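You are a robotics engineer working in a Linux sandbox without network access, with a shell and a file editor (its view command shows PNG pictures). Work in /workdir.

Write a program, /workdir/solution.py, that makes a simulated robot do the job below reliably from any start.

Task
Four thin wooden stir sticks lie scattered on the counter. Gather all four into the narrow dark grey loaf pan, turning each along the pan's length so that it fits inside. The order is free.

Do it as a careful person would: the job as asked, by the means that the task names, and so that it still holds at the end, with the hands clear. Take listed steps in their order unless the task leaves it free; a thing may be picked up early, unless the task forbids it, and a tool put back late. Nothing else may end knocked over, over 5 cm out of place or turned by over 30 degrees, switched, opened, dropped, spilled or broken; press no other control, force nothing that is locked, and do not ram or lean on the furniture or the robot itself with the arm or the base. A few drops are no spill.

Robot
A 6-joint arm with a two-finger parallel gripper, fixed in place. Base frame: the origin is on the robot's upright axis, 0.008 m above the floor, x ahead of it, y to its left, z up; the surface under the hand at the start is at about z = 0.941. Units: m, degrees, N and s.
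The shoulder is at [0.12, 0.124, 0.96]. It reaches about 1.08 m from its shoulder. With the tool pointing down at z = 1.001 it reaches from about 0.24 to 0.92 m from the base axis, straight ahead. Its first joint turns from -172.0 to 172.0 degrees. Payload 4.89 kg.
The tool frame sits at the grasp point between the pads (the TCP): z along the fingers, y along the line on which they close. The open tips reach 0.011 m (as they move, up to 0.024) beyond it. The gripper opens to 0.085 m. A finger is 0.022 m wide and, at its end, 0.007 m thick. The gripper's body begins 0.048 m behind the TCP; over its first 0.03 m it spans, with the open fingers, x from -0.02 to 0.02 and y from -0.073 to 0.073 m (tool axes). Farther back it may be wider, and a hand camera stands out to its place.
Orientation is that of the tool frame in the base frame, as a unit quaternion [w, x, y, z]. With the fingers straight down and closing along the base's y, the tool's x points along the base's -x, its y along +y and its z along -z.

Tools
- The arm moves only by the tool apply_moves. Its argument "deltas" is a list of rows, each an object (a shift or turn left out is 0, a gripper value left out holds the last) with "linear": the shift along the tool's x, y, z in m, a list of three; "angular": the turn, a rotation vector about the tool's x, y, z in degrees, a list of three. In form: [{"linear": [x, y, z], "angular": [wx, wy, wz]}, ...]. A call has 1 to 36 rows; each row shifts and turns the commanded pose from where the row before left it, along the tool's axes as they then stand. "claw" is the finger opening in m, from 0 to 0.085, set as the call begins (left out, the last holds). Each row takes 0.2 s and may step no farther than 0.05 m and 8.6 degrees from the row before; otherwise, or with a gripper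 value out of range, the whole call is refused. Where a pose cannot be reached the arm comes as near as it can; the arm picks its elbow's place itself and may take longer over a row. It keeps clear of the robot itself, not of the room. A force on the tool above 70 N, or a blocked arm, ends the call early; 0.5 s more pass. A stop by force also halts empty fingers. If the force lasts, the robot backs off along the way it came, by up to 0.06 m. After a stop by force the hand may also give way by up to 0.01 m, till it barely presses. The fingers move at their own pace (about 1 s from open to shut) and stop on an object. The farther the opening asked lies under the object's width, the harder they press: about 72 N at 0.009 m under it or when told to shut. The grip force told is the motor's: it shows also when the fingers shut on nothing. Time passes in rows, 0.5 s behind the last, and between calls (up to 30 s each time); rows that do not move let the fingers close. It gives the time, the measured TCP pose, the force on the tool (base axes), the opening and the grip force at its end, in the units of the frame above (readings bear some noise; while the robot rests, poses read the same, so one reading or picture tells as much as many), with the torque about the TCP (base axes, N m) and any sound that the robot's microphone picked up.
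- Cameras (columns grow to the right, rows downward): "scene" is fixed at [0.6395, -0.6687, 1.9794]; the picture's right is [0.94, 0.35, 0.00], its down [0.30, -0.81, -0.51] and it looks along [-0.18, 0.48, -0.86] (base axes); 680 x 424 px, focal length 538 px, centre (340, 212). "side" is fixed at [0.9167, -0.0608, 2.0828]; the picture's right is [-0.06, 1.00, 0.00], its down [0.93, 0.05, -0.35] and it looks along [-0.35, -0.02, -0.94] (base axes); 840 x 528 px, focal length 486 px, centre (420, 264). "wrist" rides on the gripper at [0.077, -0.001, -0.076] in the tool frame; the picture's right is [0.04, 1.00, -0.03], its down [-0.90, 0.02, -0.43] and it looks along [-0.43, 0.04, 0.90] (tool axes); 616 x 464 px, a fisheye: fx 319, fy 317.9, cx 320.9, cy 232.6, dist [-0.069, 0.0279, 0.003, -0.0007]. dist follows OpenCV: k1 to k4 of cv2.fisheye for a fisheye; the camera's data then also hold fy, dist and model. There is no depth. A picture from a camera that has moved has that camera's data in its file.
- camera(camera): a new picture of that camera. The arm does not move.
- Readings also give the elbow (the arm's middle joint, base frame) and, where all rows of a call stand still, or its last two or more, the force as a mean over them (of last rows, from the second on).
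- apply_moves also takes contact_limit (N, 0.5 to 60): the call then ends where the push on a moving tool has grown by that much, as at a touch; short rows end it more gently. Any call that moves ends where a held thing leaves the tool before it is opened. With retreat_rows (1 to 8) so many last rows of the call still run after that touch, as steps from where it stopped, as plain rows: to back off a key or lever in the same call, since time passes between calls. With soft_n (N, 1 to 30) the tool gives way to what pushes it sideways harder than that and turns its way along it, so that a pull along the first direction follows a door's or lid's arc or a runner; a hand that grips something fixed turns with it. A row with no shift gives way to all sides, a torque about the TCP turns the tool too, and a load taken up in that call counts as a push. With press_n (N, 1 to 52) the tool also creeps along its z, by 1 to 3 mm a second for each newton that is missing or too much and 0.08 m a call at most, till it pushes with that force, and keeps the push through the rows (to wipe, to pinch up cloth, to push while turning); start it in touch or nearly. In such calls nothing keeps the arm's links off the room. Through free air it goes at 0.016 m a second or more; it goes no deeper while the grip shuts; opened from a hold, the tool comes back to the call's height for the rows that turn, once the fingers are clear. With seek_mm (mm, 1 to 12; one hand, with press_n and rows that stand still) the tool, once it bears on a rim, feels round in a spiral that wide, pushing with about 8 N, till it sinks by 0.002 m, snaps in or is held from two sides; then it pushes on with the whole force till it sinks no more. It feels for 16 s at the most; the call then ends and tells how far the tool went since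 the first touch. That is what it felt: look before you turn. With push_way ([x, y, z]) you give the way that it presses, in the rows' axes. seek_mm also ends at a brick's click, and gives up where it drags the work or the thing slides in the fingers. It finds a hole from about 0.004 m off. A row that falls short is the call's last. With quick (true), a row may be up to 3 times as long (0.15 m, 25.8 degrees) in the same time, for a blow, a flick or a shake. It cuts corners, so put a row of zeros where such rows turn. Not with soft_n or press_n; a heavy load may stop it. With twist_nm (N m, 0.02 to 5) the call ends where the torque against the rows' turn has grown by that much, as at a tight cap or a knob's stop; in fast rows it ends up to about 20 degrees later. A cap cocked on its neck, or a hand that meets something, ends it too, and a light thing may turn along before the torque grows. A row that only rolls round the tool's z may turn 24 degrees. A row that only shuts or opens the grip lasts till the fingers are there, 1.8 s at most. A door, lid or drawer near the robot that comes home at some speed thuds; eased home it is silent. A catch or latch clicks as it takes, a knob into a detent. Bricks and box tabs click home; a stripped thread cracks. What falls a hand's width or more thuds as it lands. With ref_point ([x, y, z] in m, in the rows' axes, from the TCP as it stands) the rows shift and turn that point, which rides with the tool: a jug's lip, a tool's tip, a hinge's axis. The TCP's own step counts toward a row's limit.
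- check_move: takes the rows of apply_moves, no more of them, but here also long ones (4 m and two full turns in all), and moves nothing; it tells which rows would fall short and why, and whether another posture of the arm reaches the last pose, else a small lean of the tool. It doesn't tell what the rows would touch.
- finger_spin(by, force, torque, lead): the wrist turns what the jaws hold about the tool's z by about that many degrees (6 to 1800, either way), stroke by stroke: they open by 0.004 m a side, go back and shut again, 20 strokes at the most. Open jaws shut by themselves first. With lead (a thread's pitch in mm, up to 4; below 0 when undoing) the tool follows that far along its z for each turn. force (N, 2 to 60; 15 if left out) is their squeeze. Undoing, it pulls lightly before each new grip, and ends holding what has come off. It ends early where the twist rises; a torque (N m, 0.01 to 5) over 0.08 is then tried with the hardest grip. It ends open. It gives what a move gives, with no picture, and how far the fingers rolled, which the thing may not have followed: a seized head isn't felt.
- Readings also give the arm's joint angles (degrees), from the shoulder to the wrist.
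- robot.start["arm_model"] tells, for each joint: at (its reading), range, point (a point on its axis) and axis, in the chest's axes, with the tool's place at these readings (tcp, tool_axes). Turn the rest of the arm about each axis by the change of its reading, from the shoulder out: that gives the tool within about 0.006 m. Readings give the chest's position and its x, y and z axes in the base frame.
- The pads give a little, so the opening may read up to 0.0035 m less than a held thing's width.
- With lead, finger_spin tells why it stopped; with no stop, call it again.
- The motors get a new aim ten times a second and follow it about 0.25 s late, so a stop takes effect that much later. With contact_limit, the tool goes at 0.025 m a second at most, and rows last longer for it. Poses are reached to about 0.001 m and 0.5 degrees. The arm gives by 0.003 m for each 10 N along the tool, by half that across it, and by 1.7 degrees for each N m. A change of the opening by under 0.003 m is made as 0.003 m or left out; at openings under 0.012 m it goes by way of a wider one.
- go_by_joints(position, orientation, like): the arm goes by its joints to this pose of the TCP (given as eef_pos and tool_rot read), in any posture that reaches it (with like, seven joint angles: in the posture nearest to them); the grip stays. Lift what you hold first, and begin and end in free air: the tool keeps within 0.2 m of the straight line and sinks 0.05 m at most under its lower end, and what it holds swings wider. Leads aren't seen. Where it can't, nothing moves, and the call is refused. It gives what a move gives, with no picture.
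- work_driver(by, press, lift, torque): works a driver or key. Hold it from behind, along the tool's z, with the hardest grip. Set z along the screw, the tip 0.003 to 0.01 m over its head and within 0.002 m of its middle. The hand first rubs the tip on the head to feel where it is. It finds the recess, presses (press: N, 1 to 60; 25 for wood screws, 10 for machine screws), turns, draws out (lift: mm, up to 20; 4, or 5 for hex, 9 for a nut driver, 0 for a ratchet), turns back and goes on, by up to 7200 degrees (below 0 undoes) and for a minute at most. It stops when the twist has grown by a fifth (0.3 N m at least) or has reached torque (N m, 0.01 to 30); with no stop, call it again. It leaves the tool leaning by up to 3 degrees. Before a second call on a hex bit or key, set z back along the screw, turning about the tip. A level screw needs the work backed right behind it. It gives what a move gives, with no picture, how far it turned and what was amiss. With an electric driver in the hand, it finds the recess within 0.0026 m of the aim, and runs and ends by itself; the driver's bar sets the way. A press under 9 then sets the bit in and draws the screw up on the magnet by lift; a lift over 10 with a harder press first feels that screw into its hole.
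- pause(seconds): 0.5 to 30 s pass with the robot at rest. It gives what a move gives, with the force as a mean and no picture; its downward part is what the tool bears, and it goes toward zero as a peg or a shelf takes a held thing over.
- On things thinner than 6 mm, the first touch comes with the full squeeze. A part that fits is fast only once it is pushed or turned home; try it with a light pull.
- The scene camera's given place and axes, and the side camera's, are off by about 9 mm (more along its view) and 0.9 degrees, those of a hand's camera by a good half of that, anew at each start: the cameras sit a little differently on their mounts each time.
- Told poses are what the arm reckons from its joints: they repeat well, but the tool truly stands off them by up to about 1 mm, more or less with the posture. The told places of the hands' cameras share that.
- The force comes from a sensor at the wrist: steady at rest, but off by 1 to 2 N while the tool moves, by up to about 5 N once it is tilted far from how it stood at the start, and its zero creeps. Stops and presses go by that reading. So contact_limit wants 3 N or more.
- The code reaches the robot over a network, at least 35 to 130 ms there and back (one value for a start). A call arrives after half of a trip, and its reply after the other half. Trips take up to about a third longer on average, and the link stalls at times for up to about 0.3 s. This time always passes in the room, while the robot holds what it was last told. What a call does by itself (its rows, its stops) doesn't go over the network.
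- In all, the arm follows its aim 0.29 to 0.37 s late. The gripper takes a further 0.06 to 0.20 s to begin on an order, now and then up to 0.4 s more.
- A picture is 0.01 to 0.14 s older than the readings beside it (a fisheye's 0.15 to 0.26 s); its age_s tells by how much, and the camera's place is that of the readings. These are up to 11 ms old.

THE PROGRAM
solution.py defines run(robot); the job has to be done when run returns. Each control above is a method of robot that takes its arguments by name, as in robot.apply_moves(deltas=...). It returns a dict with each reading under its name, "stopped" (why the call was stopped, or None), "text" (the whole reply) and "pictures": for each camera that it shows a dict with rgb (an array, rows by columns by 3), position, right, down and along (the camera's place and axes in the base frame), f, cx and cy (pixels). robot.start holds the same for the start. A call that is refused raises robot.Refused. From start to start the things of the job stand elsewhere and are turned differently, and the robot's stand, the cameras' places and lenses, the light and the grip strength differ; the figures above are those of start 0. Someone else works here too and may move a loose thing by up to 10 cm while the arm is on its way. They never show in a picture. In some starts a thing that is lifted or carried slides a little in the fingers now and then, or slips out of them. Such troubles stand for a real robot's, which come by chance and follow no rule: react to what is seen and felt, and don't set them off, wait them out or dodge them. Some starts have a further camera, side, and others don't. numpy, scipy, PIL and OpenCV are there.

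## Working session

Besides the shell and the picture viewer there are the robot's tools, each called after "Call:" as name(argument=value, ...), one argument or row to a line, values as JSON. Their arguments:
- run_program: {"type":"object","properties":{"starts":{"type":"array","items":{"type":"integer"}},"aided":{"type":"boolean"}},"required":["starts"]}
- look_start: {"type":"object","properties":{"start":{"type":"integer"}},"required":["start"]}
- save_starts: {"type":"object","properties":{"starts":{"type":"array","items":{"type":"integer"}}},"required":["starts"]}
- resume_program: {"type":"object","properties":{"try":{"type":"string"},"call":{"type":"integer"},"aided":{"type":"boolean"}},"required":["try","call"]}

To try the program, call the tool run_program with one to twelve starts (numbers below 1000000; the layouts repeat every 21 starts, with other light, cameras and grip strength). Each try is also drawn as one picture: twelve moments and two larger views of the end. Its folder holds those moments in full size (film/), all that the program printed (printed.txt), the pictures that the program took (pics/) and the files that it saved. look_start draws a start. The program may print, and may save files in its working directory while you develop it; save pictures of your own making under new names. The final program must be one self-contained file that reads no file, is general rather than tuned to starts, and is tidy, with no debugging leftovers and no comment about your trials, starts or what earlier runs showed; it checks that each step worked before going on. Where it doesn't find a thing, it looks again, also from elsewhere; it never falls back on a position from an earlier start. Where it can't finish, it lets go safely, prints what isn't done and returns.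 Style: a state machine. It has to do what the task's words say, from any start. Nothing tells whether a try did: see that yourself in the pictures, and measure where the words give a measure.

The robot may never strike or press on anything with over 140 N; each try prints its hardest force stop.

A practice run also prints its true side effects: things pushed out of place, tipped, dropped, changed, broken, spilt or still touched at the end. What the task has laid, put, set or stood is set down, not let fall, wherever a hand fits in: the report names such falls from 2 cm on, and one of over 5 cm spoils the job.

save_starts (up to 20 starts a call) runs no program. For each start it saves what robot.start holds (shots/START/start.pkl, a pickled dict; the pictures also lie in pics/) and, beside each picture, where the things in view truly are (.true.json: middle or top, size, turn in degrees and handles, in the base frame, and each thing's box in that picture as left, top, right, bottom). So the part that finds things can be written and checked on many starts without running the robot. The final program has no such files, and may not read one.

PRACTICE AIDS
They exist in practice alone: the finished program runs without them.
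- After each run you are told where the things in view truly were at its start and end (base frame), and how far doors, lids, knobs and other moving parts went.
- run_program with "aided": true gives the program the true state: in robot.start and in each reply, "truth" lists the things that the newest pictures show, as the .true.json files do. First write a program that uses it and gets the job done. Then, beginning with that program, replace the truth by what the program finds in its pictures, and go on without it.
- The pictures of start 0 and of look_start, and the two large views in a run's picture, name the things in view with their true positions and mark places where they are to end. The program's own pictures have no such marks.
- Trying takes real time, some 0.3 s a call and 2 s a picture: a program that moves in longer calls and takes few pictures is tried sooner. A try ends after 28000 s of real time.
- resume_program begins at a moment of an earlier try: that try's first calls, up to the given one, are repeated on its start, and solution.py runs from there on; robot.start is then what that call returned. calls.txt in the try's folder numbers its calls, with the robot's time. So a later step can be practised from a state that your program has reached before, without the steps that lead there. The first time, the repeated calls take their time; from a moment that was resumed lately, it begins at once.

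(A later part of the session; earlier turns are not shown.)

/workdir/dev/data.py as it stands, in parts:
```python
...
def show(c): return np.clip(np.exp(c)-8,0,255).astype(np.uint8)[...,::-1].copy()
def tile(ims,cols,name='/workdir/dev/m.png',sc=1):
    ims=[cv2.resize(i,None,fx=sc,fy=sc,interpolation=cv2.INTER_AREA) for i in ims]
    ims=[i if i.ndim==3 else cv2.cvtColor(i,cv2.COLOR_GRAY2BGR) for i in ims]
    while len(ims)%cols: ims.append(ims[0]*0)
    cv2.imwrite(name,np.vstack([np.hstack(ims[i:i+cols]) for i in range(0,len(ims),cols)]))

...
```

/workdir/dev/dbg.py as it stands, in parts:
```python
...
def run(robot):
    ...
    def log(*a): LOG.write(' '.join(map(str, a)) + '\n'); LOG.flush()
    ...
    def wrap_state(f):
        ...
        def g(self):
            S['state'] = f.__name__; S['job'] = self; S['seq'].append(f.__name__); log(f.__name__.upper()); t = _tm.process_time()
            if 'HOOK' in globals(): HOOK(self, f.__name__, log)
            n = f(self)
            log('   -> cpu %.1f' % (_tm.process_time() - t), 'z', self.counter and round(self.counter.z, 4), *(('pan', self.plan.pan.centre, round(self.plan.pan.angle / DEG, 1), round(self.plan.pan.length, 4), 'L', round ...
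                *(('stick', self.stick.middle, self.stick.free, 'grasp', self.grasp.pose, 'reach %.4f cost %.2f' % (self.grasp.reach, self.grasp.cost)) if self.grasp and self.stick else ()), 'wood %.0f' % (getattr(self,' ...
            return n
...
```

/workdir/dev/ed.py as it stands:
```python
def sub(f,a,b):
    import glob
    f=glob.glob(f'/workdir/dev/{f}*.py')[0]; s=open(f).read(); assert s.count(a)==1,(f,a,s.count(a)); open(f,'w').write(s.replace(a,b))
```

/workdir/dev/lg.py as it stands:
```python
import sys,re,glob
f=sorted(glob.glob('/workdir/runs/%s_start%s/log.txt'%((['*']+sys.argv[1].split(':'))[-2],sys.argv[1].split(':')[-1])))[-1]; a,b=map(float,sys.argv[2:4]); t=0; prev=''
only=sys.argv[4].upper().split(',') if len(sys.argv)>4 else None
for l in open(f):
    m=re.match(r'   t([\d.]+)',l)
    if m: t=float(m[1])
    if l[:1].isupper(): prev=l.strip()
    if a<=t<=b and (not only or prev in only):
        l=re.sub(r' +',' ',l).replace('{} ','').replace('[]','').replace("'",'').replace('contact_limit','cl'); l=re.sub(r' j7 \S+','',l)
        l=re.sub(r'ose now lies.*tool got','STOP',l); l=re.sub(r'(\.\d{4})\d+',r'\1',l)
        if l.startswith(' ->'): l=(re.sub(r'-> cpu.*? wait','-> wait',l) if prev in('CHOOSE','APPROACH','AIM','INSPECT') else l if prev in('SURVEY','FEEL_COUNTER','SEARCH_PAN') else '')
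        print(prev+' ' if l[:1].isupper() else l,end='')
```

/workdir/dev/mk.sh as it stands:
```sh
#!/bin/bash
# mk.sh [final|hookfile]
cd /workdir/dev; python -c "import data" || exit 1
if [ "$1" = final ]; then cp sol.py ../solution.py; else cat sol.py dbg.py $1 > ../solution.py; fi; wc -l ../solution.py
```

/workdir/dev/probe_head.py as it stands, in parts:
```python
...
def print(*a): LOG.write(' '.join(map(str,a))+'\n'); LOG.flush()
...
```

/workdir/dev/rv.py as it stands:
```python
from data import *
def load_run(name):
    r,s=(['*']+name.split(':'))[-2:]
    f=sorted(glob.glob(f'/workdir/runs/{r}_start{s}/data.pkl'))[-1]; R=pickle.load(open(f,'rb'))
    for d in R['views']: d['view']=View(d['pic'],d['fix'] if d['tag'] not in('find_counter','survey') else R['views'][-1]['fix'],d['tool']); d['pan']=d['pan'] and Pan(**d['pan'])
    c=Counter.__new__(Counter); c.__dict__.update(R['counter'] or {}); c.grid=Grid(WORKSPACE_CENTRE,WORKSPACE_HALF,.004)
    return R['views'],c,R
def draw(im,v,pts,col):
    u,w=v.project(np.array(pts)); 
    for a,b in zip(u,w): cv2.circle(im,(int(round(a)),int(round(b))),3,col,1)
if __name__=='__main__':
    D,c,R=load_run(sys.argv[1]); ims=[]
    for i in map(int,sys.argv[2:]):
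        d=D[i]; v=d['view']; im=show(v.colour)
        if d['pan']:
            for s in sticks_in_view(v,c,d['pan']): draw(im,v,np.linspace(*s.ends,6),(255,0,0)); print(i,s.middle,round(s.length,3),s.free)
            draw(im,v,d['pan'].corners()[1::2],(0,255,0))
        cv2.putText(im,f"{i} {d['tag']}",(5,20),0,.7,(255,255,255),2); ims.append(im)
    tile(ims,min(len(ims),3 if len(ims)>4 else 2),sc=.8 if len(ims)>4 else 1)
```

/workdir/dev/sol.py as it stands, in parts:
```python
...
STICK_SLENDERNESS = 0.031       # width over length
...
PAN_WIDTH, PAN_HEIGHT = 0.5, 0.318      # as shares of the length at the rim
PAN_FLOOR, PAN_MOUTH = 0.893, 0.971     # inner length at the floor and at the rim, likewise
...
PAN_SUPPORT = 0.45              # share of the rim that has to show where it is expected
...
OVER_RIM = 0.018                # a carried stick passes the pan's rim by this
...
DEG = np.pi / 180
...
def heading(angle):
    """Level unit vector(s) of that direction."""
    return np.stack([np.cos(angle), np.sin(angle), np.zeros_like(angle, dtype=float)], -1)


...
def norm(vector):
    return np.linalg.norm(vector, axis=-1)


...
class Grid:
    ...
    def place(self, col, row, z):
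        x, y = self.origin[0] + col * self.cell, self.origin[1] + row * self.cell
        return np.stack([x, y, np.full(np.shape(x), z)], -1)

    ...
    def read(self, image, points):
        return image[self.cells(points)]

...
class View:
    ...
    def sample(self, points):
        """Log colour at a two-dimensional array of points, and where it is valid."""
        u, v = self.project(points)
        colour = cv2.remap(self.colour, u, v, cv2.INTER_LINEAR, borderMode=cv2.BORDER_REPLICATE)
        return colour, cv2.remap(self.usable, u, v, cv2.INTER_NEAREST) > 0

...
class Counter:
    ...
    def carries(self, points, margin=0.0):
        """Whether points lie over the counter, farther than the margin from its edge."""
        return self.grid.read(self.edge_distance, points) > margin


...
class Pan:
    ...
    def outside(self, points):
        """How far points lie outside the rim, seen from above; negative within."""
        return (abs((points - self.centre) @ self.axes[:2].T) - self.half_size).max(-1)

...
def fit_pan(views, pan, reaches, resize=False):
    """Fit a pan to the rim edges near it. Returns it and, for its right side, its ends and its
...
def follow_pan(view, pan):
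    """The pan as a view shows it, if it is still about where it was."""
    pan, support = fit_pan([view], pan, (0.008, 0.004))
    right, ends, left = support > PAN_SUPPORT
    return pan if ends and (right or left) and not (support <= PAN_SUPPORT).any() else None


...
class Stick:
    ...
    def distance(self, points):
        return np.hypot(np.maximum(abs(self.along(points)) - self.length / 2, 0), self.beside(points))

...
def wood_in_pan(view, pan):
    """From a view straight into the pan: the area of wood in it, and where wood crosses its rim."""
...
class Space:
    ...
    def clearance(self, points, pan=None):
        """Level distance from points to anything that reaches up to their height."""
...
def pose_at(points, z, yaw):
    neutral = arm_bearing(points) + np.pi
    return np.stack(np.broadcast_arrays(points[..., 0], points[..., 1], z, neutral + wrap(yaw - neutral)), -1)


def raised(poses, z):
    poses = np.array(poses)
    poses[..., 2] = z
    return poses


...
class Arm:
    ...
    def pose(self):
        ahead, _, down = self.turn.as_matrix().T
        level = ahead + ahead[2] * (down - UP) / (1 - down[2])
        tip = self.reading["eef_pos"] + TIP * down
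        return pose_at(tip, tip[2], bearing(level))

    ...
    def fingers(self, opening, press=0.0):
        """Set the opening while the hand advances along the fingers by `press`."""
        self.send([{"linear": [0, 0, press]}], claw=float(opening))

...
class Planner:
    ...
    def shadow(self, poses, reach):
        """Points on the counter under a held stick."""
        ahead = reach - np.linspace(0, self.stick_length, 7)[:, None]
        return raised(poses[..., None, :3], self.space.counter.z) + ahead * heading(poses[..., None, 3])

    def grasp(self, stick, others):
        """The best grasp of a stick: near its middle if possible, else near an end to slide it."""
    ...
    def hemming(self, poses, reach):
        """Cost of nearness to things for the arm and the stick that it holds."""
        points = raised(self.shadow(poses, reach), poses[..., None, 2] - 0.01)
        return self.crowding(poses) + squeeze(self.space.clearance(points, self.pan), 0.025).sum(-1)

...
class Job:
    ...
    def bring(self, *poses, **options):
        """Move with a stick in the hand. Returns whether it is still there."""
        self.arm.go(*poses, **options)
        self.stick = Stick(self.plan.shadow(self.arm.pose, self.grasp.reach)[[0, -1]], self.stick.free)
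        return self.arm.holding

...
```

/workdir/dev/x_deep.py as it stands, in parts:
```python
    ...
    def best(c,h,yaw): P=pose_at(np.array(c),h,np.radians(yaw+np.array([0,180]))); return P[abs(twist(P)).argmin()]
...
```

```bash
cd /workdir/dev && cat > e1.py <<'E'
from ed import sub
sub('p3','''    """The pan as a view shows it, if it is still about where it was."""
    pan, support = fit_pan([view], pan, (0.008, 0.004))
    right, ends, left = support > PAN_SUPPORT
    return pan if ends and (right or left) and not (support <= PAN_SUPPORT).any() else None
''','''    """The pan as a view shows it near its last place, and how well the rim backs that, from 0 to 1."""
    pan, support = fit_pan([view], pan, (0.011, 0.007, 0.004))
    right, ends, left = np.isfinite(support)
    return pan, min(np.nanmean(support), support[1] + 0.25) if ends and (right or left) else 0.0
''')
sub('p8','''        """Whether the pan is in its place. A close view that misses it counts no more once a
        search has proved such views wrong."""
        pan = follow_pan(view, self.plan.pan)
        self.plan.pan = pan or self.plan.pan
        return pan is not None or self.pan_shows_badly
''','''        """Whether the pan is in its place. Each time that a search has found it unmoved, its rim
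        is known to show badly in this light, and less of it will do."""
        pan, backing = follow_pan(view, self.plan.pan)
        if backing > PAN_SURE:
            self.plan.pan = pan
        return backing > PAN_SURE - 0.2 * self.false_alarms
''')
sub('p8','''        self.pan_shows_badly = self.may_have_fallen_in = False
''','''        self.false_alarms = 0           # searches for a pan that had not moved
        self.may_have_fallen_in = False
''')
sub('p8','self.pan_shows_badly = norm(pan.centre - self.plan.pan.centre) < 0.006','self.false_alarms += norm(pan.centre - self.plan.pan.centre) < 0.006')
sub('p1','''PAN_FLOOR, PAN_MOUTH = 0.893, 0.971     # inner length at the floor and at the rim, likewise
''','''PAN_FLOOR = 0.893               # inner length at the floor, likewise
''')
sub('p1','''PAN_SUPPORT = 0.45              # share of the rim that has to show where it is expected
''','''PAN_SUPPORT, PAN_SURE = 0.45, 0.7       # shares of each side and of the whole rim that have to show
PAN_PLAY = 0.0095               # the hand fits into the pan up to this far beside its centre line
''')
sub('p7','''        """Angle to the pan's length at which a stick goes down to its floor, within reason."""
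        return np.clip(np.arccos(min(0.97 * PAN_FLOOR * self.pan.length / self.stick_length, 1)), 5 * DEG, 15 * DEG)
''','''        """Angle to the pan's length at which a stick goes down to its floor."""
        share = min(0.97 * PAN_FLOOR * self.pan.length / self.stick_length, 1)
        return np.clip(np.arccos(share), 5 * DEG, 22 * DEG)
''')
sub('p7','min(0.047, 0.0095 / np.sin(self.slant))','np.clip(PAN_PLAY / self.slant, 0.037, 0.047)')
sub('p7','slant = self.slant * (-1) ** number','slant = min(self.slant, PAN_PLAY / (abs(reach - self.stick_length / 2) + 1e-6)) * (-1) ** number')
E
python e1.py && ./mk.sh; python lg.py 016:57 170 260 | cut -c1-200;  python lg.py 016:55 195 225 rake | cut -c1-200
```

```text
1368 ../solution.py
 t173.3 n28 {cl: 4} [ 0.4633 -0.1739 0.8457 0.8405] F [-1.3, -0.4, 0.9] w 0.0055 60.4 STOP 
RELEASE  t174.9 n1 {claw: 0.015} [ 0.4634 -0.1738 0.8467 0.8405] F [-1.2, -0.1, -0.2] w 0.0147 0.1 
 t177.2 n8 [ 0.4633 -0.1736 0.9307 0.8405] F [-0.7, 0.1, -0.6] w 0.0147 0.1 
INSPECT  t179.6 n8 [ 0.4632 -0.1734 1.0563 0.8387] F [-1.0, -0.2, -0.8] w 0.0147 0.1 
 t181.3 n5 {claw: 0.03} [ 0.4174 -0.2252 1.0564 0.8405] F [-0.9, 0.0, 0.3] w 0.0299 0.0 
 pic 19
 -> wait 1 placed 3 wood 1789
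CHOOSE  -> wait 0 placed 3 stick [0.834 0.0475 0.8384] [ True True] grasp [0.8325 0.0384 0.8364 4.5487] reach 0.0836 cost 0.02 wood 1789
APPROACH  t188.9 n34 {claw: 0.03} [0.8324 0.0389 0.9954 4.5495] F [-1.4, -0.5, 0.2] w 0.0299 0.1 
 pic 20
 -> wait 0 placed 3 stick [0.835 0.0478 0.8384] [ True True] grasp [0.8336 0.0388 0.8364 4.5529] reach 0.0836 cost 0.02 wood 1789
DESCEND  t191.1 n7 {claw: 0.02} [0.8336 0.0386 0.9183 4.5495] F [-0.6, -0.6, 0.7] w 0.02 0.0 
 t195.6 n19 {cl: 4} [0.8338 0.0388 0.8424 4.5495] F [-0.9, -0.1, 0.3] w 0.02 0.1 
 t198.2 n16 {cl: 4} [0.8336 0.0381 0.8361 4.5595] F [-1.0, -0.4, 0.2] w 0.02 0.0 STOP 
GRIP  t199.8 n1 {claw: 0.0092} [0.8338 0.038 0.8362 4.5595] F [-0.5, -0.2, 2.6] w 0.0099 0.2 
 t201.1 n1 {claw: 0.0042} [0.8328 0.038 0.8364 4.5595] F [-1.1, -0.1, 2.7] w 0.0055 60.4 
SLIDE  t202.5 n3 [0.8329 0.0381 0.8383 4.5595] F [-0.9, 0.0, 0.1] w 0.0055 60.9 
 t203.8 n3 [0.8329 0.0382 0.8392 4.5595] F [-0.7, -0.2, -0.2] w 0.0037 0.0 ng left the tool; the commanded pose is now the measured one 
SEARCH_STICK  t207.7 n16 [0.8328 0.0387 1.1864 4.5595] F [-0.7, -0.2, -0.3] w 0.0037 0.0 
 t211.4 n15 [0.7815 0.107 1.1869 3.1076] F [-0.2, -1.0, -0.2] w 0.0037 0.0 
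 pic 21
 t213.0 n4 [0.817 0.0557 1.186 3.0356] F [-1.0, -0.4, -0.1] w 0.0037 0.0 
 pic 22
 t214.8 n5 [ 0.8093 -0.0281 1.1861 2.9251] F [-0.9, -0.4, 0.0] w 0.0037 0.1 
 pic 23
CHOOSE  -> wait 0 placed 3 stick [0.8339 0.0477 0.8384] [ True True] grasp [0.8325 0.0386 0.8364 4.5617] reach 0.0836 cost 0.02 wood 1789
APPROACH  t219.2 n17 {claw: 0.03} [0.8321 0.0392 0.9971 4.5595] F [-1.2, -0.7, 0.0] w 0.0297 0.1 
 pic 24
 -> wait 0 placed 3 stick [0.8333 0.0478 0.8384] [ True True] grasp [0.8319 0.0387 0.8364 4.5623] reach 0.0836 cost 0.02 wood 1789
DESCEND  t221.4 n7 {claw: 0.02} [0.832 0.0381 0.9185 4.5595] F [-1.0, -0.4, 0.1] w 0.0196 0.0 
 t225.9 n19 {cl: 4} [0.8321 0.0393 0.8418 4.568 ] F [-1.1, -0.4, 0.4] w 0.0196 0.0 
 t228.8 n15 {cl: 4} [0.8322 0.0393 0.8364 4.5595] F [-1.3, -0.2, 0.8] w 0.0196 0.0 STOP 
GRIP  t230.4 n1 {claw: 0.0092} [0.8322 0.0393 0.8365 4.5595] F [-1.5, -0.3, 3.0] w 0.0097 0.1 
 t231.5 n1 {claw: 0.0042} [0.8323 0.0392 0.8364 4.5595] F [-0.9, -0.6, 3.1] w 0.0055 14.8 
SLIDE  t232.9 n3 [0.8321 0.039 0.8382 4.5595] F [-1.0, -0.1, -0.2] w 0.0055 14.9 
 t234.2 n3 [0.8321 0.0394 0.8394 4.5595] F [-0.8, -0.2, -0.3] w 0.0055 15.1 
CARRY  t240.3 n23 [ 0.4474 -0.1844 0.9159 4.6671] F [-0.7, 0.0, 0.1] w 0.0055 14.5 
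AIM  pic 25
 -> wait 0 placed 3 stick [ 0.4478 -0.1753 0.8364] [ True True] grasp [0.8319 0.0387 0.8364 4.5623] reach 0.0835 cost 0.02 wood 1789
LOWER  t243.1 n32 {cl: 4} [ 0.4454 -0.1828 0.9125 3.4528] F [-0.9, -0.5, 0.3] w 0.0032 0.1 ng left the tool; the commanded pose is now the measured one 
INSPECT  t245.4 n8 [ 0.4453 -0.1829 1.0565 3.4528] F [-1.0, -0.3, -0.8] w 0.0032 0.1 
 t247.2 n5 {claw: 0.03} [ 0.5142 -0.1615 1.0564 3.4528] F [-1.2, -0.6, 0.0] w 0.0304 0.0 
 pic 26
 -> wait 0 placed 3 stick [ 0.4478 -0.1753 0.8364] [ True True] grasp [0.8319 0.0387 0.8364 4.5623] reach 0.0835 cost 0.02 wood 2153
SEARCH_STICK  t249.6 n8 [ 0.5142 -0.1613 1.1865 3.4528] F [-1.0, -0.3, -0.3] w 0.0304 0.0 
 t252.5 n11 [ 0.525 -0.196 1.1861 2.4709] F [-0.7, 0.1, 0.0] w 0.0304 0.1 
 pic 27
 t254.5 n6 [ 0.4274 -0.0978 1.1859 2.5215] F [-0.5, -0.7, -0.5] w 0.0304 0.0 
 pic 28
 t256.5 n6 [ 0.391 -0.2323 1.1867 2.1946] F [-0.4, 0.1, -0.3] w 0.0304 0.1 
 pic 29
CHOOSE  -> wait 0 placed 4 wood 2153
 t195.2 n22 {claw: 0.03} [0.8721 0.4317 1.1023 3.4515] F [0.8, -0.1, -0.1] w 0.0301 0.1 
 t197.6 n8 {claw: 0.02} [0.8718 0.4321 1.0317 3.451 ] F [1.0, 0.5, 0.6] w 0.0198 0.2 
 t202.4 n20 {cl: 4} [0.8717 0.4335 0.9495 3.4518] F [0.4, 0.1, -0.2] w 0.0198 0.0 
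 t205.4 n18 {cl: 4} [0.872 0.4321 0.9442 3.4534] F [0.8, 0.3, -0.2] w 0.0198 0.0 STOP 
 t207.1 n12 {cl: 4} [0.8714 0.4334 0.9444 3.4534] F [1.5, -0.4, 0.6] w 0.0198 0.1 STOP 
 t208.0 n1 [0.8714 0.4333 0.9444 3.4534] F [2.1, 0.1, 2.4] w 0.0198 0.1 
 t211.2 n12 {cl: 15} [0.8299 0.4184 0.9429 3.4548] F [3.5, 0.4, 3.8] w 0.0198 0.0 
```

```bash
cd /workdir/dev && python - <<'E'
s=open('dbg.py').read()
s=s.replace("""            if 'HOOK' in globals(): HOOK(self, f.__name__, log)
            n = f(self)
""","""            n = ('HOOK' in globals() and HOOK(self, f.__name__, log)) or f(self)
""")
open('dbg.py','w').write(s)
E
cat > h_lean.py <<'E'
# test of the recoveries: lay the stick so that it leans on the rim
DONE=set()
CASES={0:(0.0,0.075,90), 1:(0.075,0.0,5), 2:(0.0,0.105,70), 3:(0.135,0.0,10)}
def HOOK(job,state,log):
    if state=='lower' and job.placed not in DONE:
        DONE.add(job.placed); x,y,a=CASES[job.placed]; pan=job.plan.pan; best=None
        for sx,sy,fl in itertools.product((-1,1),(-1,1),(0,180)):
            yaw=pan.angle+(a+fl)*DEG; mid=pan.centre+np.array([sx*x,sy*y,0])@pan.axes
            p=pose_at(mid+(job.plan.stick_length/2-job.grasp.reach)*heading(yaw),pan.rim_z+OVER_RIM,yaw)
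            sh=job.plan.shadow(p,job.grasp.reach)
            c=job.plan.hemming(p,job.grasp.reach)+(~job.counter.carries(sh,.05)).sum()+(job.plan.space.clearance(sh)<.04).sum()+.1*abs(p[3]-job.arm.pose[3])+sum(o.distance(sh).min()<.03 for o in job.waiting)
            if best is None or c<best[0]: best=(c,p)
        job.bring(best[1],raised(best[1],pan.rim_z+.003),step=.015); job.arm.fingers(.02); log('HOOK',best)
        print('[case %d]'%job.placed,end=' ')
        return job.inspect
E
./mk.sh h_lean.py
```

```text
1382 ../solution.py
```

Call:
run_program(
  starts=[53,62],
)

```text
start 53: the program ran to its end; ended at 353 s after 173 calls; force stops 0; side effects: none; picture: runs/017_start53/film.png
truly, at the start (base frame, m): stir stick middle [0.78, 0.223, 0.933], turned -10.0 degrees; loaf pan middle [0.532, 0.004, 0.967], turned 108.0 degrees; stir stick middle [0.406, -0.289, 0.933], turned 70.0 degrees; stir stick middle [0.278, -0.488, 0.933], turned 33.0 degrees; stir stick middle [0.727, 0.052, 0.933], turned 49.0 degrees; tin lid middle [0.791, -0.113, 0.988], turned -28.0 degrees
truly, at the end (base frame, m): stir stick middle [0.532, 0.004, 0.945], turned 108.0 degrees; loaf pan middle [0.533, 0.003, 0.967], turned 108.0 degrees; stir stick middle [0.54, 0.005, 0.943], turned -51.0 degrees; stir stick middle [0.534, 0.002, 0.938], turned -67.0 degrees; stir stick middle [0.531, 0.007, 0.949], turned -61.0 degrees; tin lid middle [0.791, -0.113, 0.988], turned -28.0 degrees; cookie tin middle [0.791, -0.113, 0.962], turned -28.0 degrees; butter dish cover middle [0.871, 0.077, 0.981], turned -22.0 degrees; butter middle [0.871, 0.077, 0.952], turned -22.0 degrees; butter dish middle [0.871, 0.077, 0.938], turned -22.0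 degrees; pepper shaker middle [0.926, 0.199, 0.988], turned -39.0 degrees; pudding box middle [0.982, -0.082, 0.998], turned 136.0 degrees; jar lid middle [1.034, 0.079, 1.166], turned -39.0 degrees
[case 0] [case 1] A stick has slipped out of the fingers into the pan.
[case 2] [case 3] All four sticks lie in the pan.
INIT PICK carry aim lower inspect search_stick OK PICK carry aim lower inspect search_stick PICK carry aim lower inspect search_stick OK PICK carry aim lower inspect search_stick OK choose

start 62: the program ran to its end; ended at 354 s after 173 calls; force stops 0; side effects: none; picture: runs/017_start62/film.png
truly, at the start (base frame, m): stir stick middle [0.841, 0.23, 0.898], turned 1.0 degrees; loaf pan middle [0.562, 0.014, 0.931], turned 153.0 degrees; stir stick middle [0.493, -0.252, 0.898], turned 49.0 degrees; stir stick middle [0.391, -0.441, 0.898], turned 21.0 degrees; stir stick middle [0.812, 0.071, 0.898], turned 32.0 degrees; tomato middle [0.614, -0.496, 0.925], turned -39.0 degrees; tomato middle [0.559, -0.55, 0.923], turned -37.0 degrees; serving platter middle [0.652, -0.431, 0.913], turned -25.0 degrees; napkin middle [0.69, -0.345, 0.902], its own corners [[0.582, -0.408, 0.901], [0.726, -0.462, 0.901], [0.793, -0.283, 0.907], [0.651, -0.23, 0.906]], 100% lying open; tomato middle [0.617, -0.562, 0.925], turned -39.0 degrees
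truly, at the end (base frame, m): stir stick middle [0.566, 0.013, 0.908], turned -5.0 degrees; loaf pan middle [0.566, 0.012, 0.931], turned 153.0 degrees; stir stick middle [0.568, 0.011, 0.905], turned -5.0 degrees; stir stick middle [0.565, 0.012, 0.902], turned -5.0 degrees; stir stick middle [0.567, 0.014, 0.912], turned 130.0 degrees; napkin middle [0.69, -0.345, 0.902], its own corners [[0.582, -0.408, 0.901], [0.726, -0.462, 0.901], [0.793, -0.283, 0.907], [0.651, -0.23, 0.906]], 100% lying open; tin lid middle [0.904, -0.115, 0.949], turned -49.0 degrees
[case 0] [case 1] A stick has slipped out of the fingers into the pan.
[case 2] [case 3] All four sticks lie in the pan.
INIT PICK carry aim lower inspect search_stick OK PICK carry aim lower inspect search_stick PICK carry aim lower inspect search_stick OK PICK carry aim lower inspect search_stick OK choose
```

```bash
cd /workdir/dev && sed -i 's/^CASES=.*/CASES={0:(0.03,0.03,40), 1:(0.0,0.04,55), 2:(0.07,0.02,35), 3:(0.0,0.03,25)}/' h_lean.py && ./mk.sh h_lean.py
```

```text
1382 ../solution.py
```

Call:
run_program(
  starts=[53,62],
)

```text
start 53: the program ran to its end; ended at 358 s after 189 calls; force stops 0; side effects: none; picture: runs/018_start53/film.png
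truly, at the start (base frame, m): stir stick middle [0.78, 0.223, 0.933], turned -10.0 degrees; loaf pan middle [0.532, 0.004, 0.967], turned 108.0 degrees; stir stick middle [0.406, -0.289, 0.933], turned 70.0 degrees; stir stick middle [0.278, -0.488, 0.933], turned 33.0 degrees; stir stick middle [0.727, 0.052, 0.933], turned 49.0 degrees; tin lid middle [0.791, -0.113, 0.988], turned -28.0 degrees
truly, at the end (base frame, m): stir stick middle [0.523, 0.012, 0.943], turned 125.0 degrees; loaf pan middle [0.533, 0.004, 0.967], turned 108.0 degrees; stir stick middle [0.542, -0.002, 0.943], turned 101.0 degrees; stir stick middle [0.531, 0.004, 0.938], turned 128.0 degrees; stir stick middle [0.518, 0.001, 0.946], turned -48.0 degrees; pepper shaker middle [0.926, 0.199, 0.988], turned -39.0 degrees; jar lid middle [1.034, 0.079, 1.166], turned -39.0 degrees; butter dish cover middle [0.871, 0.077, 0.981], turned -22.0 degrees; salt shaker middle [0.964, 0.247, 0.988], turned -39.0 degrees; butter middle [0.871, 0.077, 0.952], turned -22.0 degrees; butter dish middle [0.871, 0.077, 0.938], turned -22.0 degrees
truly, parts that move: right white cupboard door turns from 0 (shut) to 92 (open) degrees: 0 at the start, 0 to 0 on the way, 0 at the end
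[case 0] [case 1] A stick has slipped out of the fingers into the pan.
[case 2] A stick has slipped out of the fingers into the pan.
Not done: only 3 of the 4 sticks were laid into the pan (no progress in the step 'survey').
INIT PICK carry aim lower inspect search_stick OK PICK carry aim lower inspect search_stick PICK carry aim lower inspect search_stick choose survey survey survey survey

start 62: the program ran to its end; ended at 354 s after 191 calls; force stops 0; side effects: none; picture: runs/018_start62/film.png
truly, at the start (base frame, m): stir stick middle [0.841, 0.23, 0.898], turned 1.0 degrees; loaf pan middle [0.562, 0.014, 0.931], turned 153.0 degrees; stir stick middle [0.493, -0.252, 0.898], turned 49.0 degrees; stir stick middle [0.391, -0.441, 0.898], turned 21.0 degrees; stir stick middle [0.812, 0.071, 0.898], turned 32.0 degrees; tomato middle [0.614, -0.496, 0.925], turned -39.0 degrees; tomato middle [0.559, -0.55, 0.923], turned -37.0 degrees; serving platter middle [0.652, -0.431, 0.913], turned -25.0 degrees; napkin middle [0.69, -0.345, 0.902], its own corners [[0.582, -0.408, 0.901], [0.726, -0.462, 0.901], [0.793, -0.283, 0.907], [0.651, -0.23, 0.906]], 100% lying open; tomato middle [0.617, -0.562, 0.925], turned -39.0 degrees
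truly, at the end (base frame, m): stir stick middle [0.559, 0.015, 0.906], turned -6.0 degrees; loaf pan middle [0.562, 0.014, 0.931], turned 153.0 degrees; stir stick middle [0.56, 0.014, 0.903], turned -5.0 degrees; stir stick middle [0.565, 0.012, 0.904], turned -5.0 degrees; stir stick middle [0.565, 0.012, 0.91], turned -5.0 degrees; pepper shaker middle [0.971, 0.202, 0.945], turned -39.0 degrees; jar lid middle [1.072, 0.087, 1.11], turned -39.0 degrees; butter dish cover middle [0.928, 0.079, 0.944], turned -14.0 degrees; crock middle [0.984, 0.351, 0.958], turned -73.0 degrees; salt shaker middle [1.007, 0.247, 0.945], turned -39.0 degrees
truly, parts that move: right white cupboard door turns from 0 (shut) to 92 (open) degrees: 0 at the start, 0 to 0 on the way, 0 at the end
[case 0] A stick has slipped out of the fingers into the pan.
[case 1] A stick has slipped out of the fingers into the pan.
[case 2] A stick has slipped out of the fingers into the pan.
[case 3] Not done: only 3 of the 4 sticks were laid into the pan (no progress in the step 'survey').
INIT PICK carry aim lower inspect search_stick PICK carry aim lower inspect search_stick PICK carry aim lower inspect search_stick PICK carry aim lower inspect search_stick choose survey survey survey survey
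```

```bash
cd /workdir/dev && grep -v '^   t' ../runs/018_start53/log.txt | tr '\n' ' ' | sed 's/ \([A-Z_]\{4,\}\)/\n\1/g' | grep -E 'INSPECT|SEARCH|SURVEY|FEEL' | sed -E 's/ +/ /g; s/cpu.*wait/wait/; s/grasp.*cost//' | cut -c1-200; echo;  grep -v '^   t' ../runs/018_start62/log.txt | tr '\n' ' ' | sed 's/ \([A-Z_]\{4,\}\)/\n\1/g' | grep -E 'INSPECT|SEARCH|SURVEY|FEEL' | sed -E 's/ +/ /g; s/cpu.*wait/wait/; s/grasp.*cost//' | cut -c1-200
```

```text
SURVEY pic 3 pic 4 pic 5 pic 6 pic 7 pic 8 pic 9 pic 10 -> wait 4 placed 0 wood 0
FEEL_COUNTER -> wait 4 placed 0 stick [ 0.2782 -0.4883 0.9269] [ True True]  0.00 wood 0
INSPECT pic 13 -> wait 3 placed 0 stick [ 0.5138 -0.0352 0.9319] [ True True]  0.00 wood 252
SEARCH_STICK pic 14 pic 15 pic 16 -> wait 3 placed 0 wood 252
INSPECT pic 19 -> wait 2 placed 1 wood 1440
INSPECT pic 22 -> wait 1 placed 1 stick [ 0.5474 -0.0354 0.9319] [ True True]  0.01 wood 2312
SEARCH_STICK pic 23 pic 24 pic 25 -> wait 1 placed 2 wood 2312
INSPECT pic 28 -> wait 0 placed 2 stick [ 0.4723 -0.0373 0.9319] [ True True]  0.03 wood 2859
SEARCH_STICK pic 29 pic 30 pic 31 -> wait 0 placed 3 wood 2859
SURVEY pic 32 pic 33 pic 34 pic 35 pic 36 pic 37 pic 38 pic 39 pic 40 -> wait 0 placed 3 wood 2859
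SURVEY pic 41 pic 42 pic 43 pic 44 pic 45 pic 46 pic 47 pic 48 -> wait 0 placed 3 wood 2859
SURVEY pic 49 pic 50 pic 51 pic 52 pic 53 pic 54 pic 55 pic 56 pic 57 -> wait 0 placed 3 wood 2859
SURVEY pic 58 pic 59 pic 60 pic 61 pic 62 pic 63 pic 64 pic 65 -> wait 0 placed 3 wood 2859 

SURVEY pic 3 pic 4 pic 5 pic 6 pic 7 pic 8 pic 9 pic 10 -> wait 4 placed 0 wood 0
FEEL_COUNTER -> wait 4 placed 0 stick [ 0.3904 -0.4401 0.9033] [ True True]  0.00 wood 0
INSPECT pic 13 -> wait 3 placed 0 stick [ 0.5759 -0.0262 0.8974] [ True True]  0.00 wood 557
SEARCH_STICK pic 14 pic 15 pic 16 -> wait 3 placed 1 wood 557
INSPECT pic 19 -> wait 2 placed 1 stick [ 0.5984 -0.0042 0.8974] [ True False]  0.00 wood 1558
SEARCH_STICK pic 20 pic 21 pic 22 -> wait 2 placed 2 wood 1558
INSPECT pic 25 -> wait 1 placed 2 stick [ 0.5492 -0.0571 0.8974] [ True True]  0.02 wood 2080
SEARCH_STICK pic 26 pic 27 pic 28 -> wait 1 placed 3 wood 2080
INSPECT pic 31 -> wait 0 placed 3 stick [ 0.5885 -0.0002 0.8974] [ True True]  0.14 wood 1963
SEARCH_STICK pic 32 pic 33 pic 34 -> wait 0 placed 3 wood 1963
SURVEY pic 35 pic 36 pic 37 pic 38 pic 39 pic 40 pic 41 pic 42 -> wait 0 placed 3 wood 1963
SURVEY pic 43 pic 44 pic 45 pic 46 pic 47 pic 48 pic 49 pic 50 -> wait 0 placed 3 wood 1963
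SURVEY pic 51 pic 52 pic 53 pic 54 pic 55 pic 56 pic 57 pic 58 -> wait 0 placed 3 wood 1963
SURVEY pic 59 pic 60 pic 61 pic 62 pic 63 pic 64 pic 65 pic 66 -> wait 0 placed 3 wood 1963 
```

```bash
cd /workdir/dev && cat > t_w.py <<'E'
from rv import *
ims=[]
for a in sys.argv[1:]:
    name,i=a.rsplit(':',1); D,c,R=load_run(name); d=D[int(i)]; v=d['view']
    p,b=follow_pan(v,d['pan']); w,cr=wood_in_pan(v,p)
    x,y=np.meshgrid(np.arange(-.13,.13,.0005),np.arange(-.075,.075,.0005))
    pts=p.centre+np.stack([x,y,0*x+PAN_HEIGHT*p.length],-1)@p.axes
    im=show(v.sample(pts)[0]); cv2.putText(im,f"{a} {w*1e6:.0f} {len(cr)}",(5,15),0,.5,(255,255,255),1); ims.append(im)
tile(ims,min(3,len(ims)))
E
python t_w.py 018:53:13 018:53:19 018:53:22 018:53:28 018:62:13 018:62:19 018:62:25 018:62:31 016:61:30
```

```text
(no output)
```

View /workdir/dev/m.png

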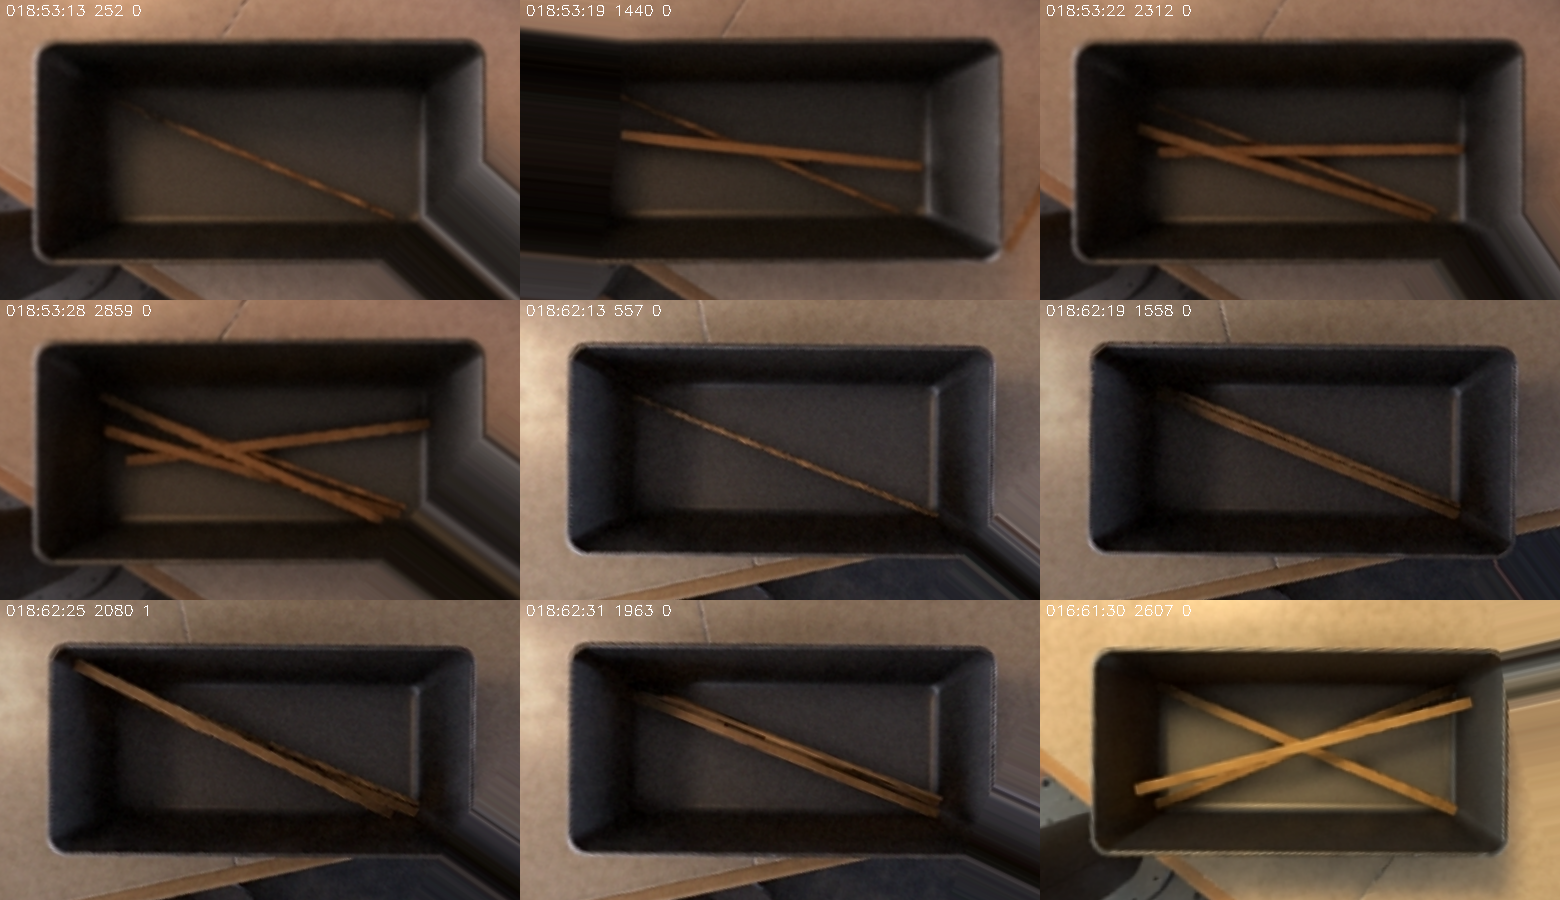

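```bash
cd /workdir/dev && cat > e2.py <<'E'
from ed import sub
sub('p8','noticeable = 0.25 * STICK_SLENDERNESS','noticeable = 0.2 * STICK_SLENDERNESS')
sub('p8','''        if wood < noticeable:
''','''        if wood < noticeable / 2:
''')
sub('p8','''        self.may_have_fallen_in = self.stick is not None and wood > self.wood_seen + noticeable
''','''        lost_here = self.stick is not None and self.plan.pan.outside(self.stick.middle) < 0.06
        self.may_have_fallen_in = lost_here and wood > self.wood_seen + noticeable
''')
sub('p8','sticks were laid into the pan','sticks are known to lie in the pan')
E
python e2.py; sed -i 's/^CASES=.*/CASES={0:(0.0,0.06,0), 1:(0.116,0.0,90), 2:(0.03,0.066,4), 3:(0.0,0.075,0)}/' h_lean.py && ./mk.sh h_lean.py
```

```text
1383 ../solution.py
```

Call:
run_program(
  starts=[53,44],
)

```text
start 53: the program ran to its end; ended at 524 s after 283 calls; force stops 0; side effects: bread pan was pushed out of place; picture: runs/019_start53/film.png
truly, at the start (base frame, m): stir stick middle [0.78, 0.223, 0.933], turned -10.0 degrees; loaf pan middle [0.532, 0.004, 0.967], turned 108.0 degrees; stir stick middle [0.406, -0.289, 0.933], turned 70.0 degrees; stir stick middle [0.278, -0.488, 0.933], turned 33.0 degrees; stir stick middle [0.727, 0.052, 0.933], turned 49.0 degrees; tin lid middle [0.791, -0.113, 0.988], turned -28.0 degrees
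truly, at the end (base frame, m): stir stick middle [0.534, -0.062, 0.933], turned -68.0 degrees; loaf pan middle [0.553, -0.059, 0.973], turned 113.0 degrees; stir stick middle [0.547, -0.05, 0.941], turned 123.0 degrees; stir stick middle [0.553, -0.063, 0.934], turned -67.0 degrees; stir stick middle [0.549, -0.048, 0.944], turned 113.0 degrees; jar lid middle [1.034, 0.079, 1.166], turned -39.0 degrees; pepper shaker middle [0.926, 0.199, 0.988], turned -39.0 degrees; butter dish cover middle [0.871, 0.076, 0.981], turned -21.0 degrees; salt shaker middle [0.964, 0.247, 0.988], turned -39.0 degrees; butter middle [0.871, 0.076, 0.952], turned -21.0 degrees; butter dish middle [0.871, 0.077, 0.938], turned -22.0 degrees
truly, parts that move: right white cupboard door turns from 0 (shut) to 92 (open) degrees: 0 at the start, 0 to 0 on the way, 0 at the end
[case 0] [case 1] [case 2] Not done: only 2 of the 4 sticks are known to lie in the pan (no progress in the step 'survey').
INIT PICK carry aim lower inspect search_stick OK choose approach descend grip approach search_stick PICK carry aim lower inspect search_stick OK choose survey PICK PICK carry aim lower inspect search_stick choose survey survey PICK carry aim put_back search_pan search_pan search_pan inspect search_stick choose survey

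start 44: the program ran to its end; ended at 470 s after 248 calls; force stops 0; side effects: none; picture: runs/019_start44/film.png
truly, at the start (base frame, m): stir stick middle [0.806, 0.094, 0.857], turned 8.0 degrees; loaf pan middle [0.432, -0.139, 0.888], turned -48.0 degrees; stir stick middle [0.419, -0.289, 0.857], turned 61.0 degrees; stir stick middle [0.277, -0.449, 0.857], turned 17.0 degrees; stir stick middle [0.734, -0.022, 0.857], turned 17.0 degrees; tomato middle [0.479, -0.542, 0.882], turned -49.0 degrees; napkin middle [0.574, -0.413, 0.86], its own corners [[0.462, -0.455, 0.859], [0.588, -0.53, 0.859], [0.681, -0.373, 0.865], [0.557, -0.299, 0.863]], 100% lying open; serving platter middle [0.524, -0.487, 0.871], turned -35.0 degrees; tomato middle [0.417, -0.584, 0.88], turned -47.0 degrees; tomato middle [0.47, -0.605, 0.882], turned -49.0 degrees
truly, at the end (base frame, m): stir stick middle [0.433, -0.143, 0.866], turned -36.0 degrees; loaf pan middle [0.434, -0.142, 0.888], turned -49.0 degrees; stir stick middle [0.434, -0.142, 0.863], turned 117.0 degrees; stir stick middle [0.469, -0.189, 0.857], turned -47.0 degrees; stir stick middle [0.436, -0.143, 0.86], turned -34.0 degrees; baking box middle [0.983, 0.194, 0.917], turned -150.0 degrees; pepper shaker middle [0.927, 0.055, 0.903], turned -49.0 degrees; salt shaker middle [0.969, 0.091, 0.903], turned -49.0 degrees
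truly, parts that move: right white cupboard door turns from 0 (shut) to 92 (open) degrees: 0 at the start, 0 to 0 on the way, 0 at the end; fourth oak door turns from 0 (shut) to 105 (open) degrees: 0 at the start, 0 to 0 on the way, 0 at the end
[case 0] [case 1] [case 2] Not done: only 3 of the 4 sticks are known to lie in the pan (no progress in the step 'survey').
INIT PICK carry aim lower inspect search_stick OK PICK carry aim lower inspect search_stick OK PICK PICK carry aim lower inspect search_stick choose survey choose approach rake search_stick OK choose survey survey survey
```

View /workdir/runs/019_start53/film.png

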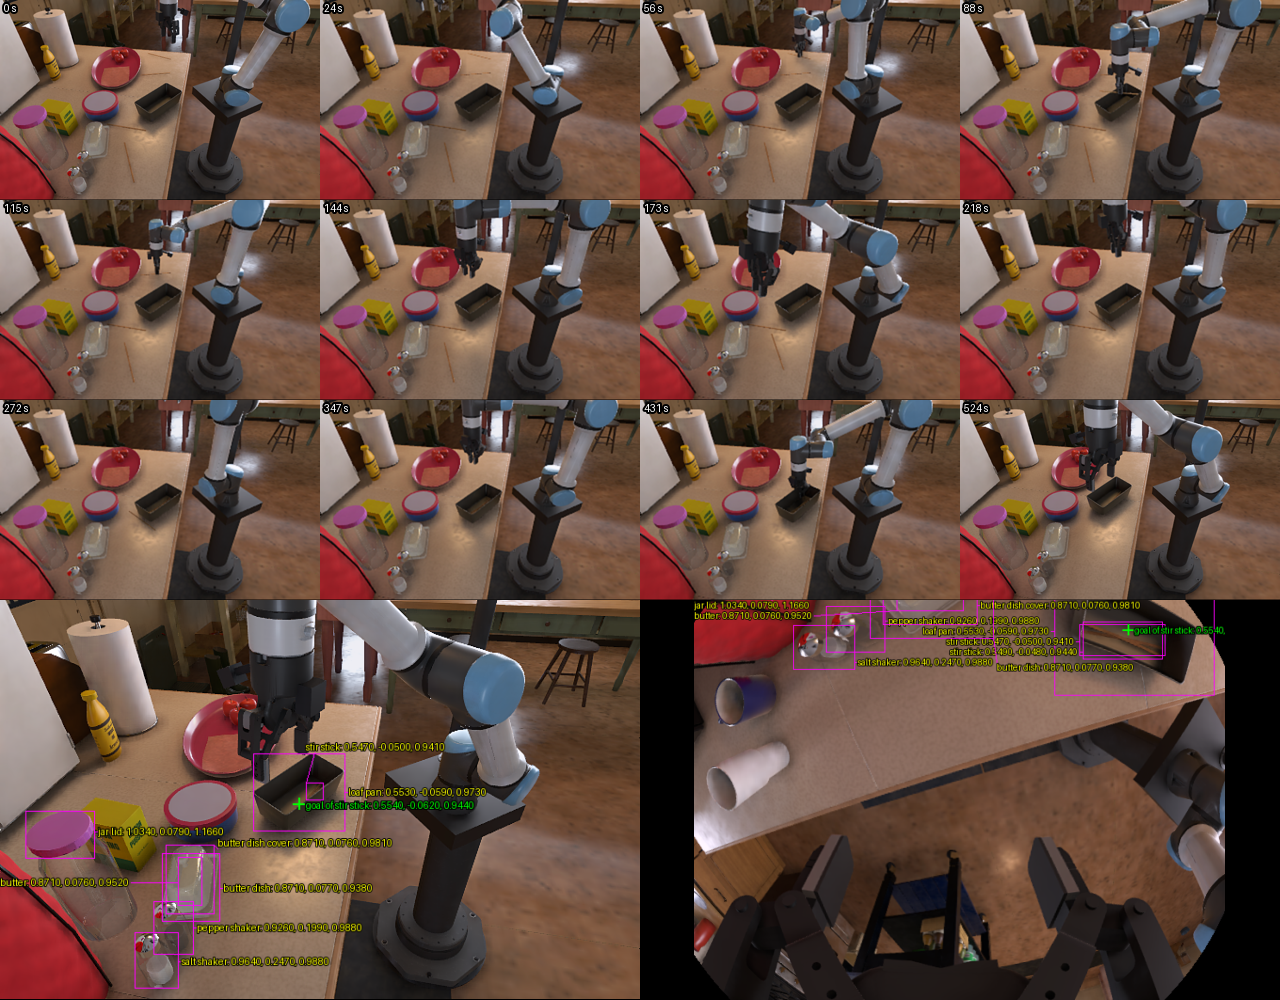

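```bash
cd /workdir/dev && python lg.py 019:53 405 450 | cut -c1-220 | grep -v "1\.28"; python lg.py 019:53 150 185 | cut -c1-200| grep -v "1\.28"
```

```text
 pic 63
 pic 64
 pic 65
 pic 66
 -> cpu 4.9 z 0.932 pan [0.5323 0.0086 0.932 ] 21.6 0.224 L 0.1865 wait 1 placed 2 wood 1782
CHOOSE  -> wait 0 placed 2 stick [ 0.5314 -0.0575 0.934 ] [ True True] grasp [ 0.489 -0.0756 0.932 3.5454] reach 0.0472 cost 18.81 wood 1782
APPROACH  t423.8 n23 {claw: 0.03} [ 0.4893 -0.0747 1.0907 3.5442] F [1.1, 1.5, -0.1] w 0.0299 0.0 
 pic 67
 -> wait 0 placed 2 stick [ 0.5347 -0.0564 0.934 ] [ True True] grasp [ 0.4924 -0.0747 0.932 3.5503] reach 0.0472 cost 18.64 wood 1782
DESCEND  t426.1 n7 {claw: 0.02} [ 0.4922 -0.0752 1.0208 3.5525] F [0.6, 1.2, 0.5] w 0.0201 0.1 
 t430.8 n20 {cl: 4} [ 0.4916 -0.0739 0.9381 3.5485] F [0.7, 0.6, 0.5] w 0.0201 0.0 
 t432.9 n17 {cl: 4} [ 0.4925 -0.0746 0.9359 3.5485] F [1.0, 0.5, 0.9] w 0.0201 0.1 STOP 
 t434.4 n13 {cl: 4} [ 0.4925 -0.0749 0.9361 3.5485] F [0.5, 0.3, 1.0] w 0.0201 0.1 STOP 
GRIP  t436.0 n1 {claw: 0.0092} [ 0.4926 -0.0742 0.9369 3.5485] F [0.8, 1.1, 4.4] w 0.0092 6.8 
 t437.3 n1 {claw: 0.0042} [ 0.4922 -0.0746 0.939 3.5485] F [0.4, 1.2, 10.4] w 0.0056 28.2 
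SLIDE  t438.6 n3 [ 0.4924 -0.074 0.9422 3.5505] F [0.1, 0.2, 11.0] w 0.0056 28.6 
 t441.2 n9 [ 0.508 -0.1321 0.9453 3.5505] F [0.4, 3.9, 14.3] w 0.0044 27.2 
CARRY  t446.8 n21 [ 0.4907 -0.0121 1.0132 4.4714] F [1.0, 0.2, -2.0] w 0.0032 26.6 
AIM  pic 68
 -> wait 0 placed 2 stick [0.5016 0.0326 0.932 ] [ True True] grasp [ 0.4924 -0.0747 0.932 3.5503] reach 0.0472 cost 18.64 wood 1782
PUT_BACK 
 t154.5 n20 {cl: 4} [0.7772 0.2132 0.9372 4.5439] F [1.0, 0.7, -0.1] w 0.0201 0.0 
 t157.2 n15 {cl: 4} [0.7771 0.2137 0.9322 4.5439] F [0.3, 0.4, 0.6] w 0.0201 0.0 STOP 
GRIP  t158.8 n1 {claw: 0.0092} [0.7771 0.2136 0.9323 4.5439] F [0.3, 0.2, 2.4] w 0.01 0.1 
 t159.9 n1 {claw: 0.0042} [0.7772 0.2136 0.9322 4.5495] F [0.0, 0.4, 2.2] w 0.0041 0.1 
 t161.5 n1 {claw: 0.0013} [0.7775 0.2135 0.9319 4.5495] F [1.9, 0.3, 1.9] w 0.0 65.9 
 t163.1 n1 {claw: 0.02} [0.7774 0.2136 0.934 4.5495] F [0.9, 0.3, -0.6] w 0.0201 0.0 
APPROACH  t165.6 n9 [0.7772 0.2138 1.0921 4.5495] F [0.4, -0.1, -1.2] w 0.0201 0.0 
 t167.2 n4 {claw: 0.03} [0.7772 0.2138 1.0921 4.5411] F [0.6, -0.1, -0.8] w 0.0299 0.0 
 pic 21
 -> wait 1 placed 1 stick [0.779 0.2224 0.934 ] [ True True] grasp [0.7774 0.2133 0.932 4.5446] reach 0.0840 cost 0.01 wood 918
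 pic 22
 pic 23
 pic 24
CHOOSE  -> wait 1 placed 1 stick [0.7319 0.1924 0.934 ] [ True True] grasp [0.7307 0.1832 0.932 4.5796] reach 0.0840 cost 0.01 wood 918
APPROACH  t182.5 n19 {claw: 0.03} [0.7314 0.1826 1.0922 4.5779] F [0.5, 0.4, 0.3] w 0.0299 0.0 
 pic 25
 -> wait 1 placed 1 stick [0.7317 0.1924 0.934 ] [ True True] grasp [0.7304 0.1833 0.932 4.5774] reach 0.0840 cost 0.01 wood 918
DESCEND  t184.7 n7 {claw: 0.02} [0.7304 0.1833 1.022 4.5779] F [1.0, 0.0, 0.0] w 0.0201 0.1 
```

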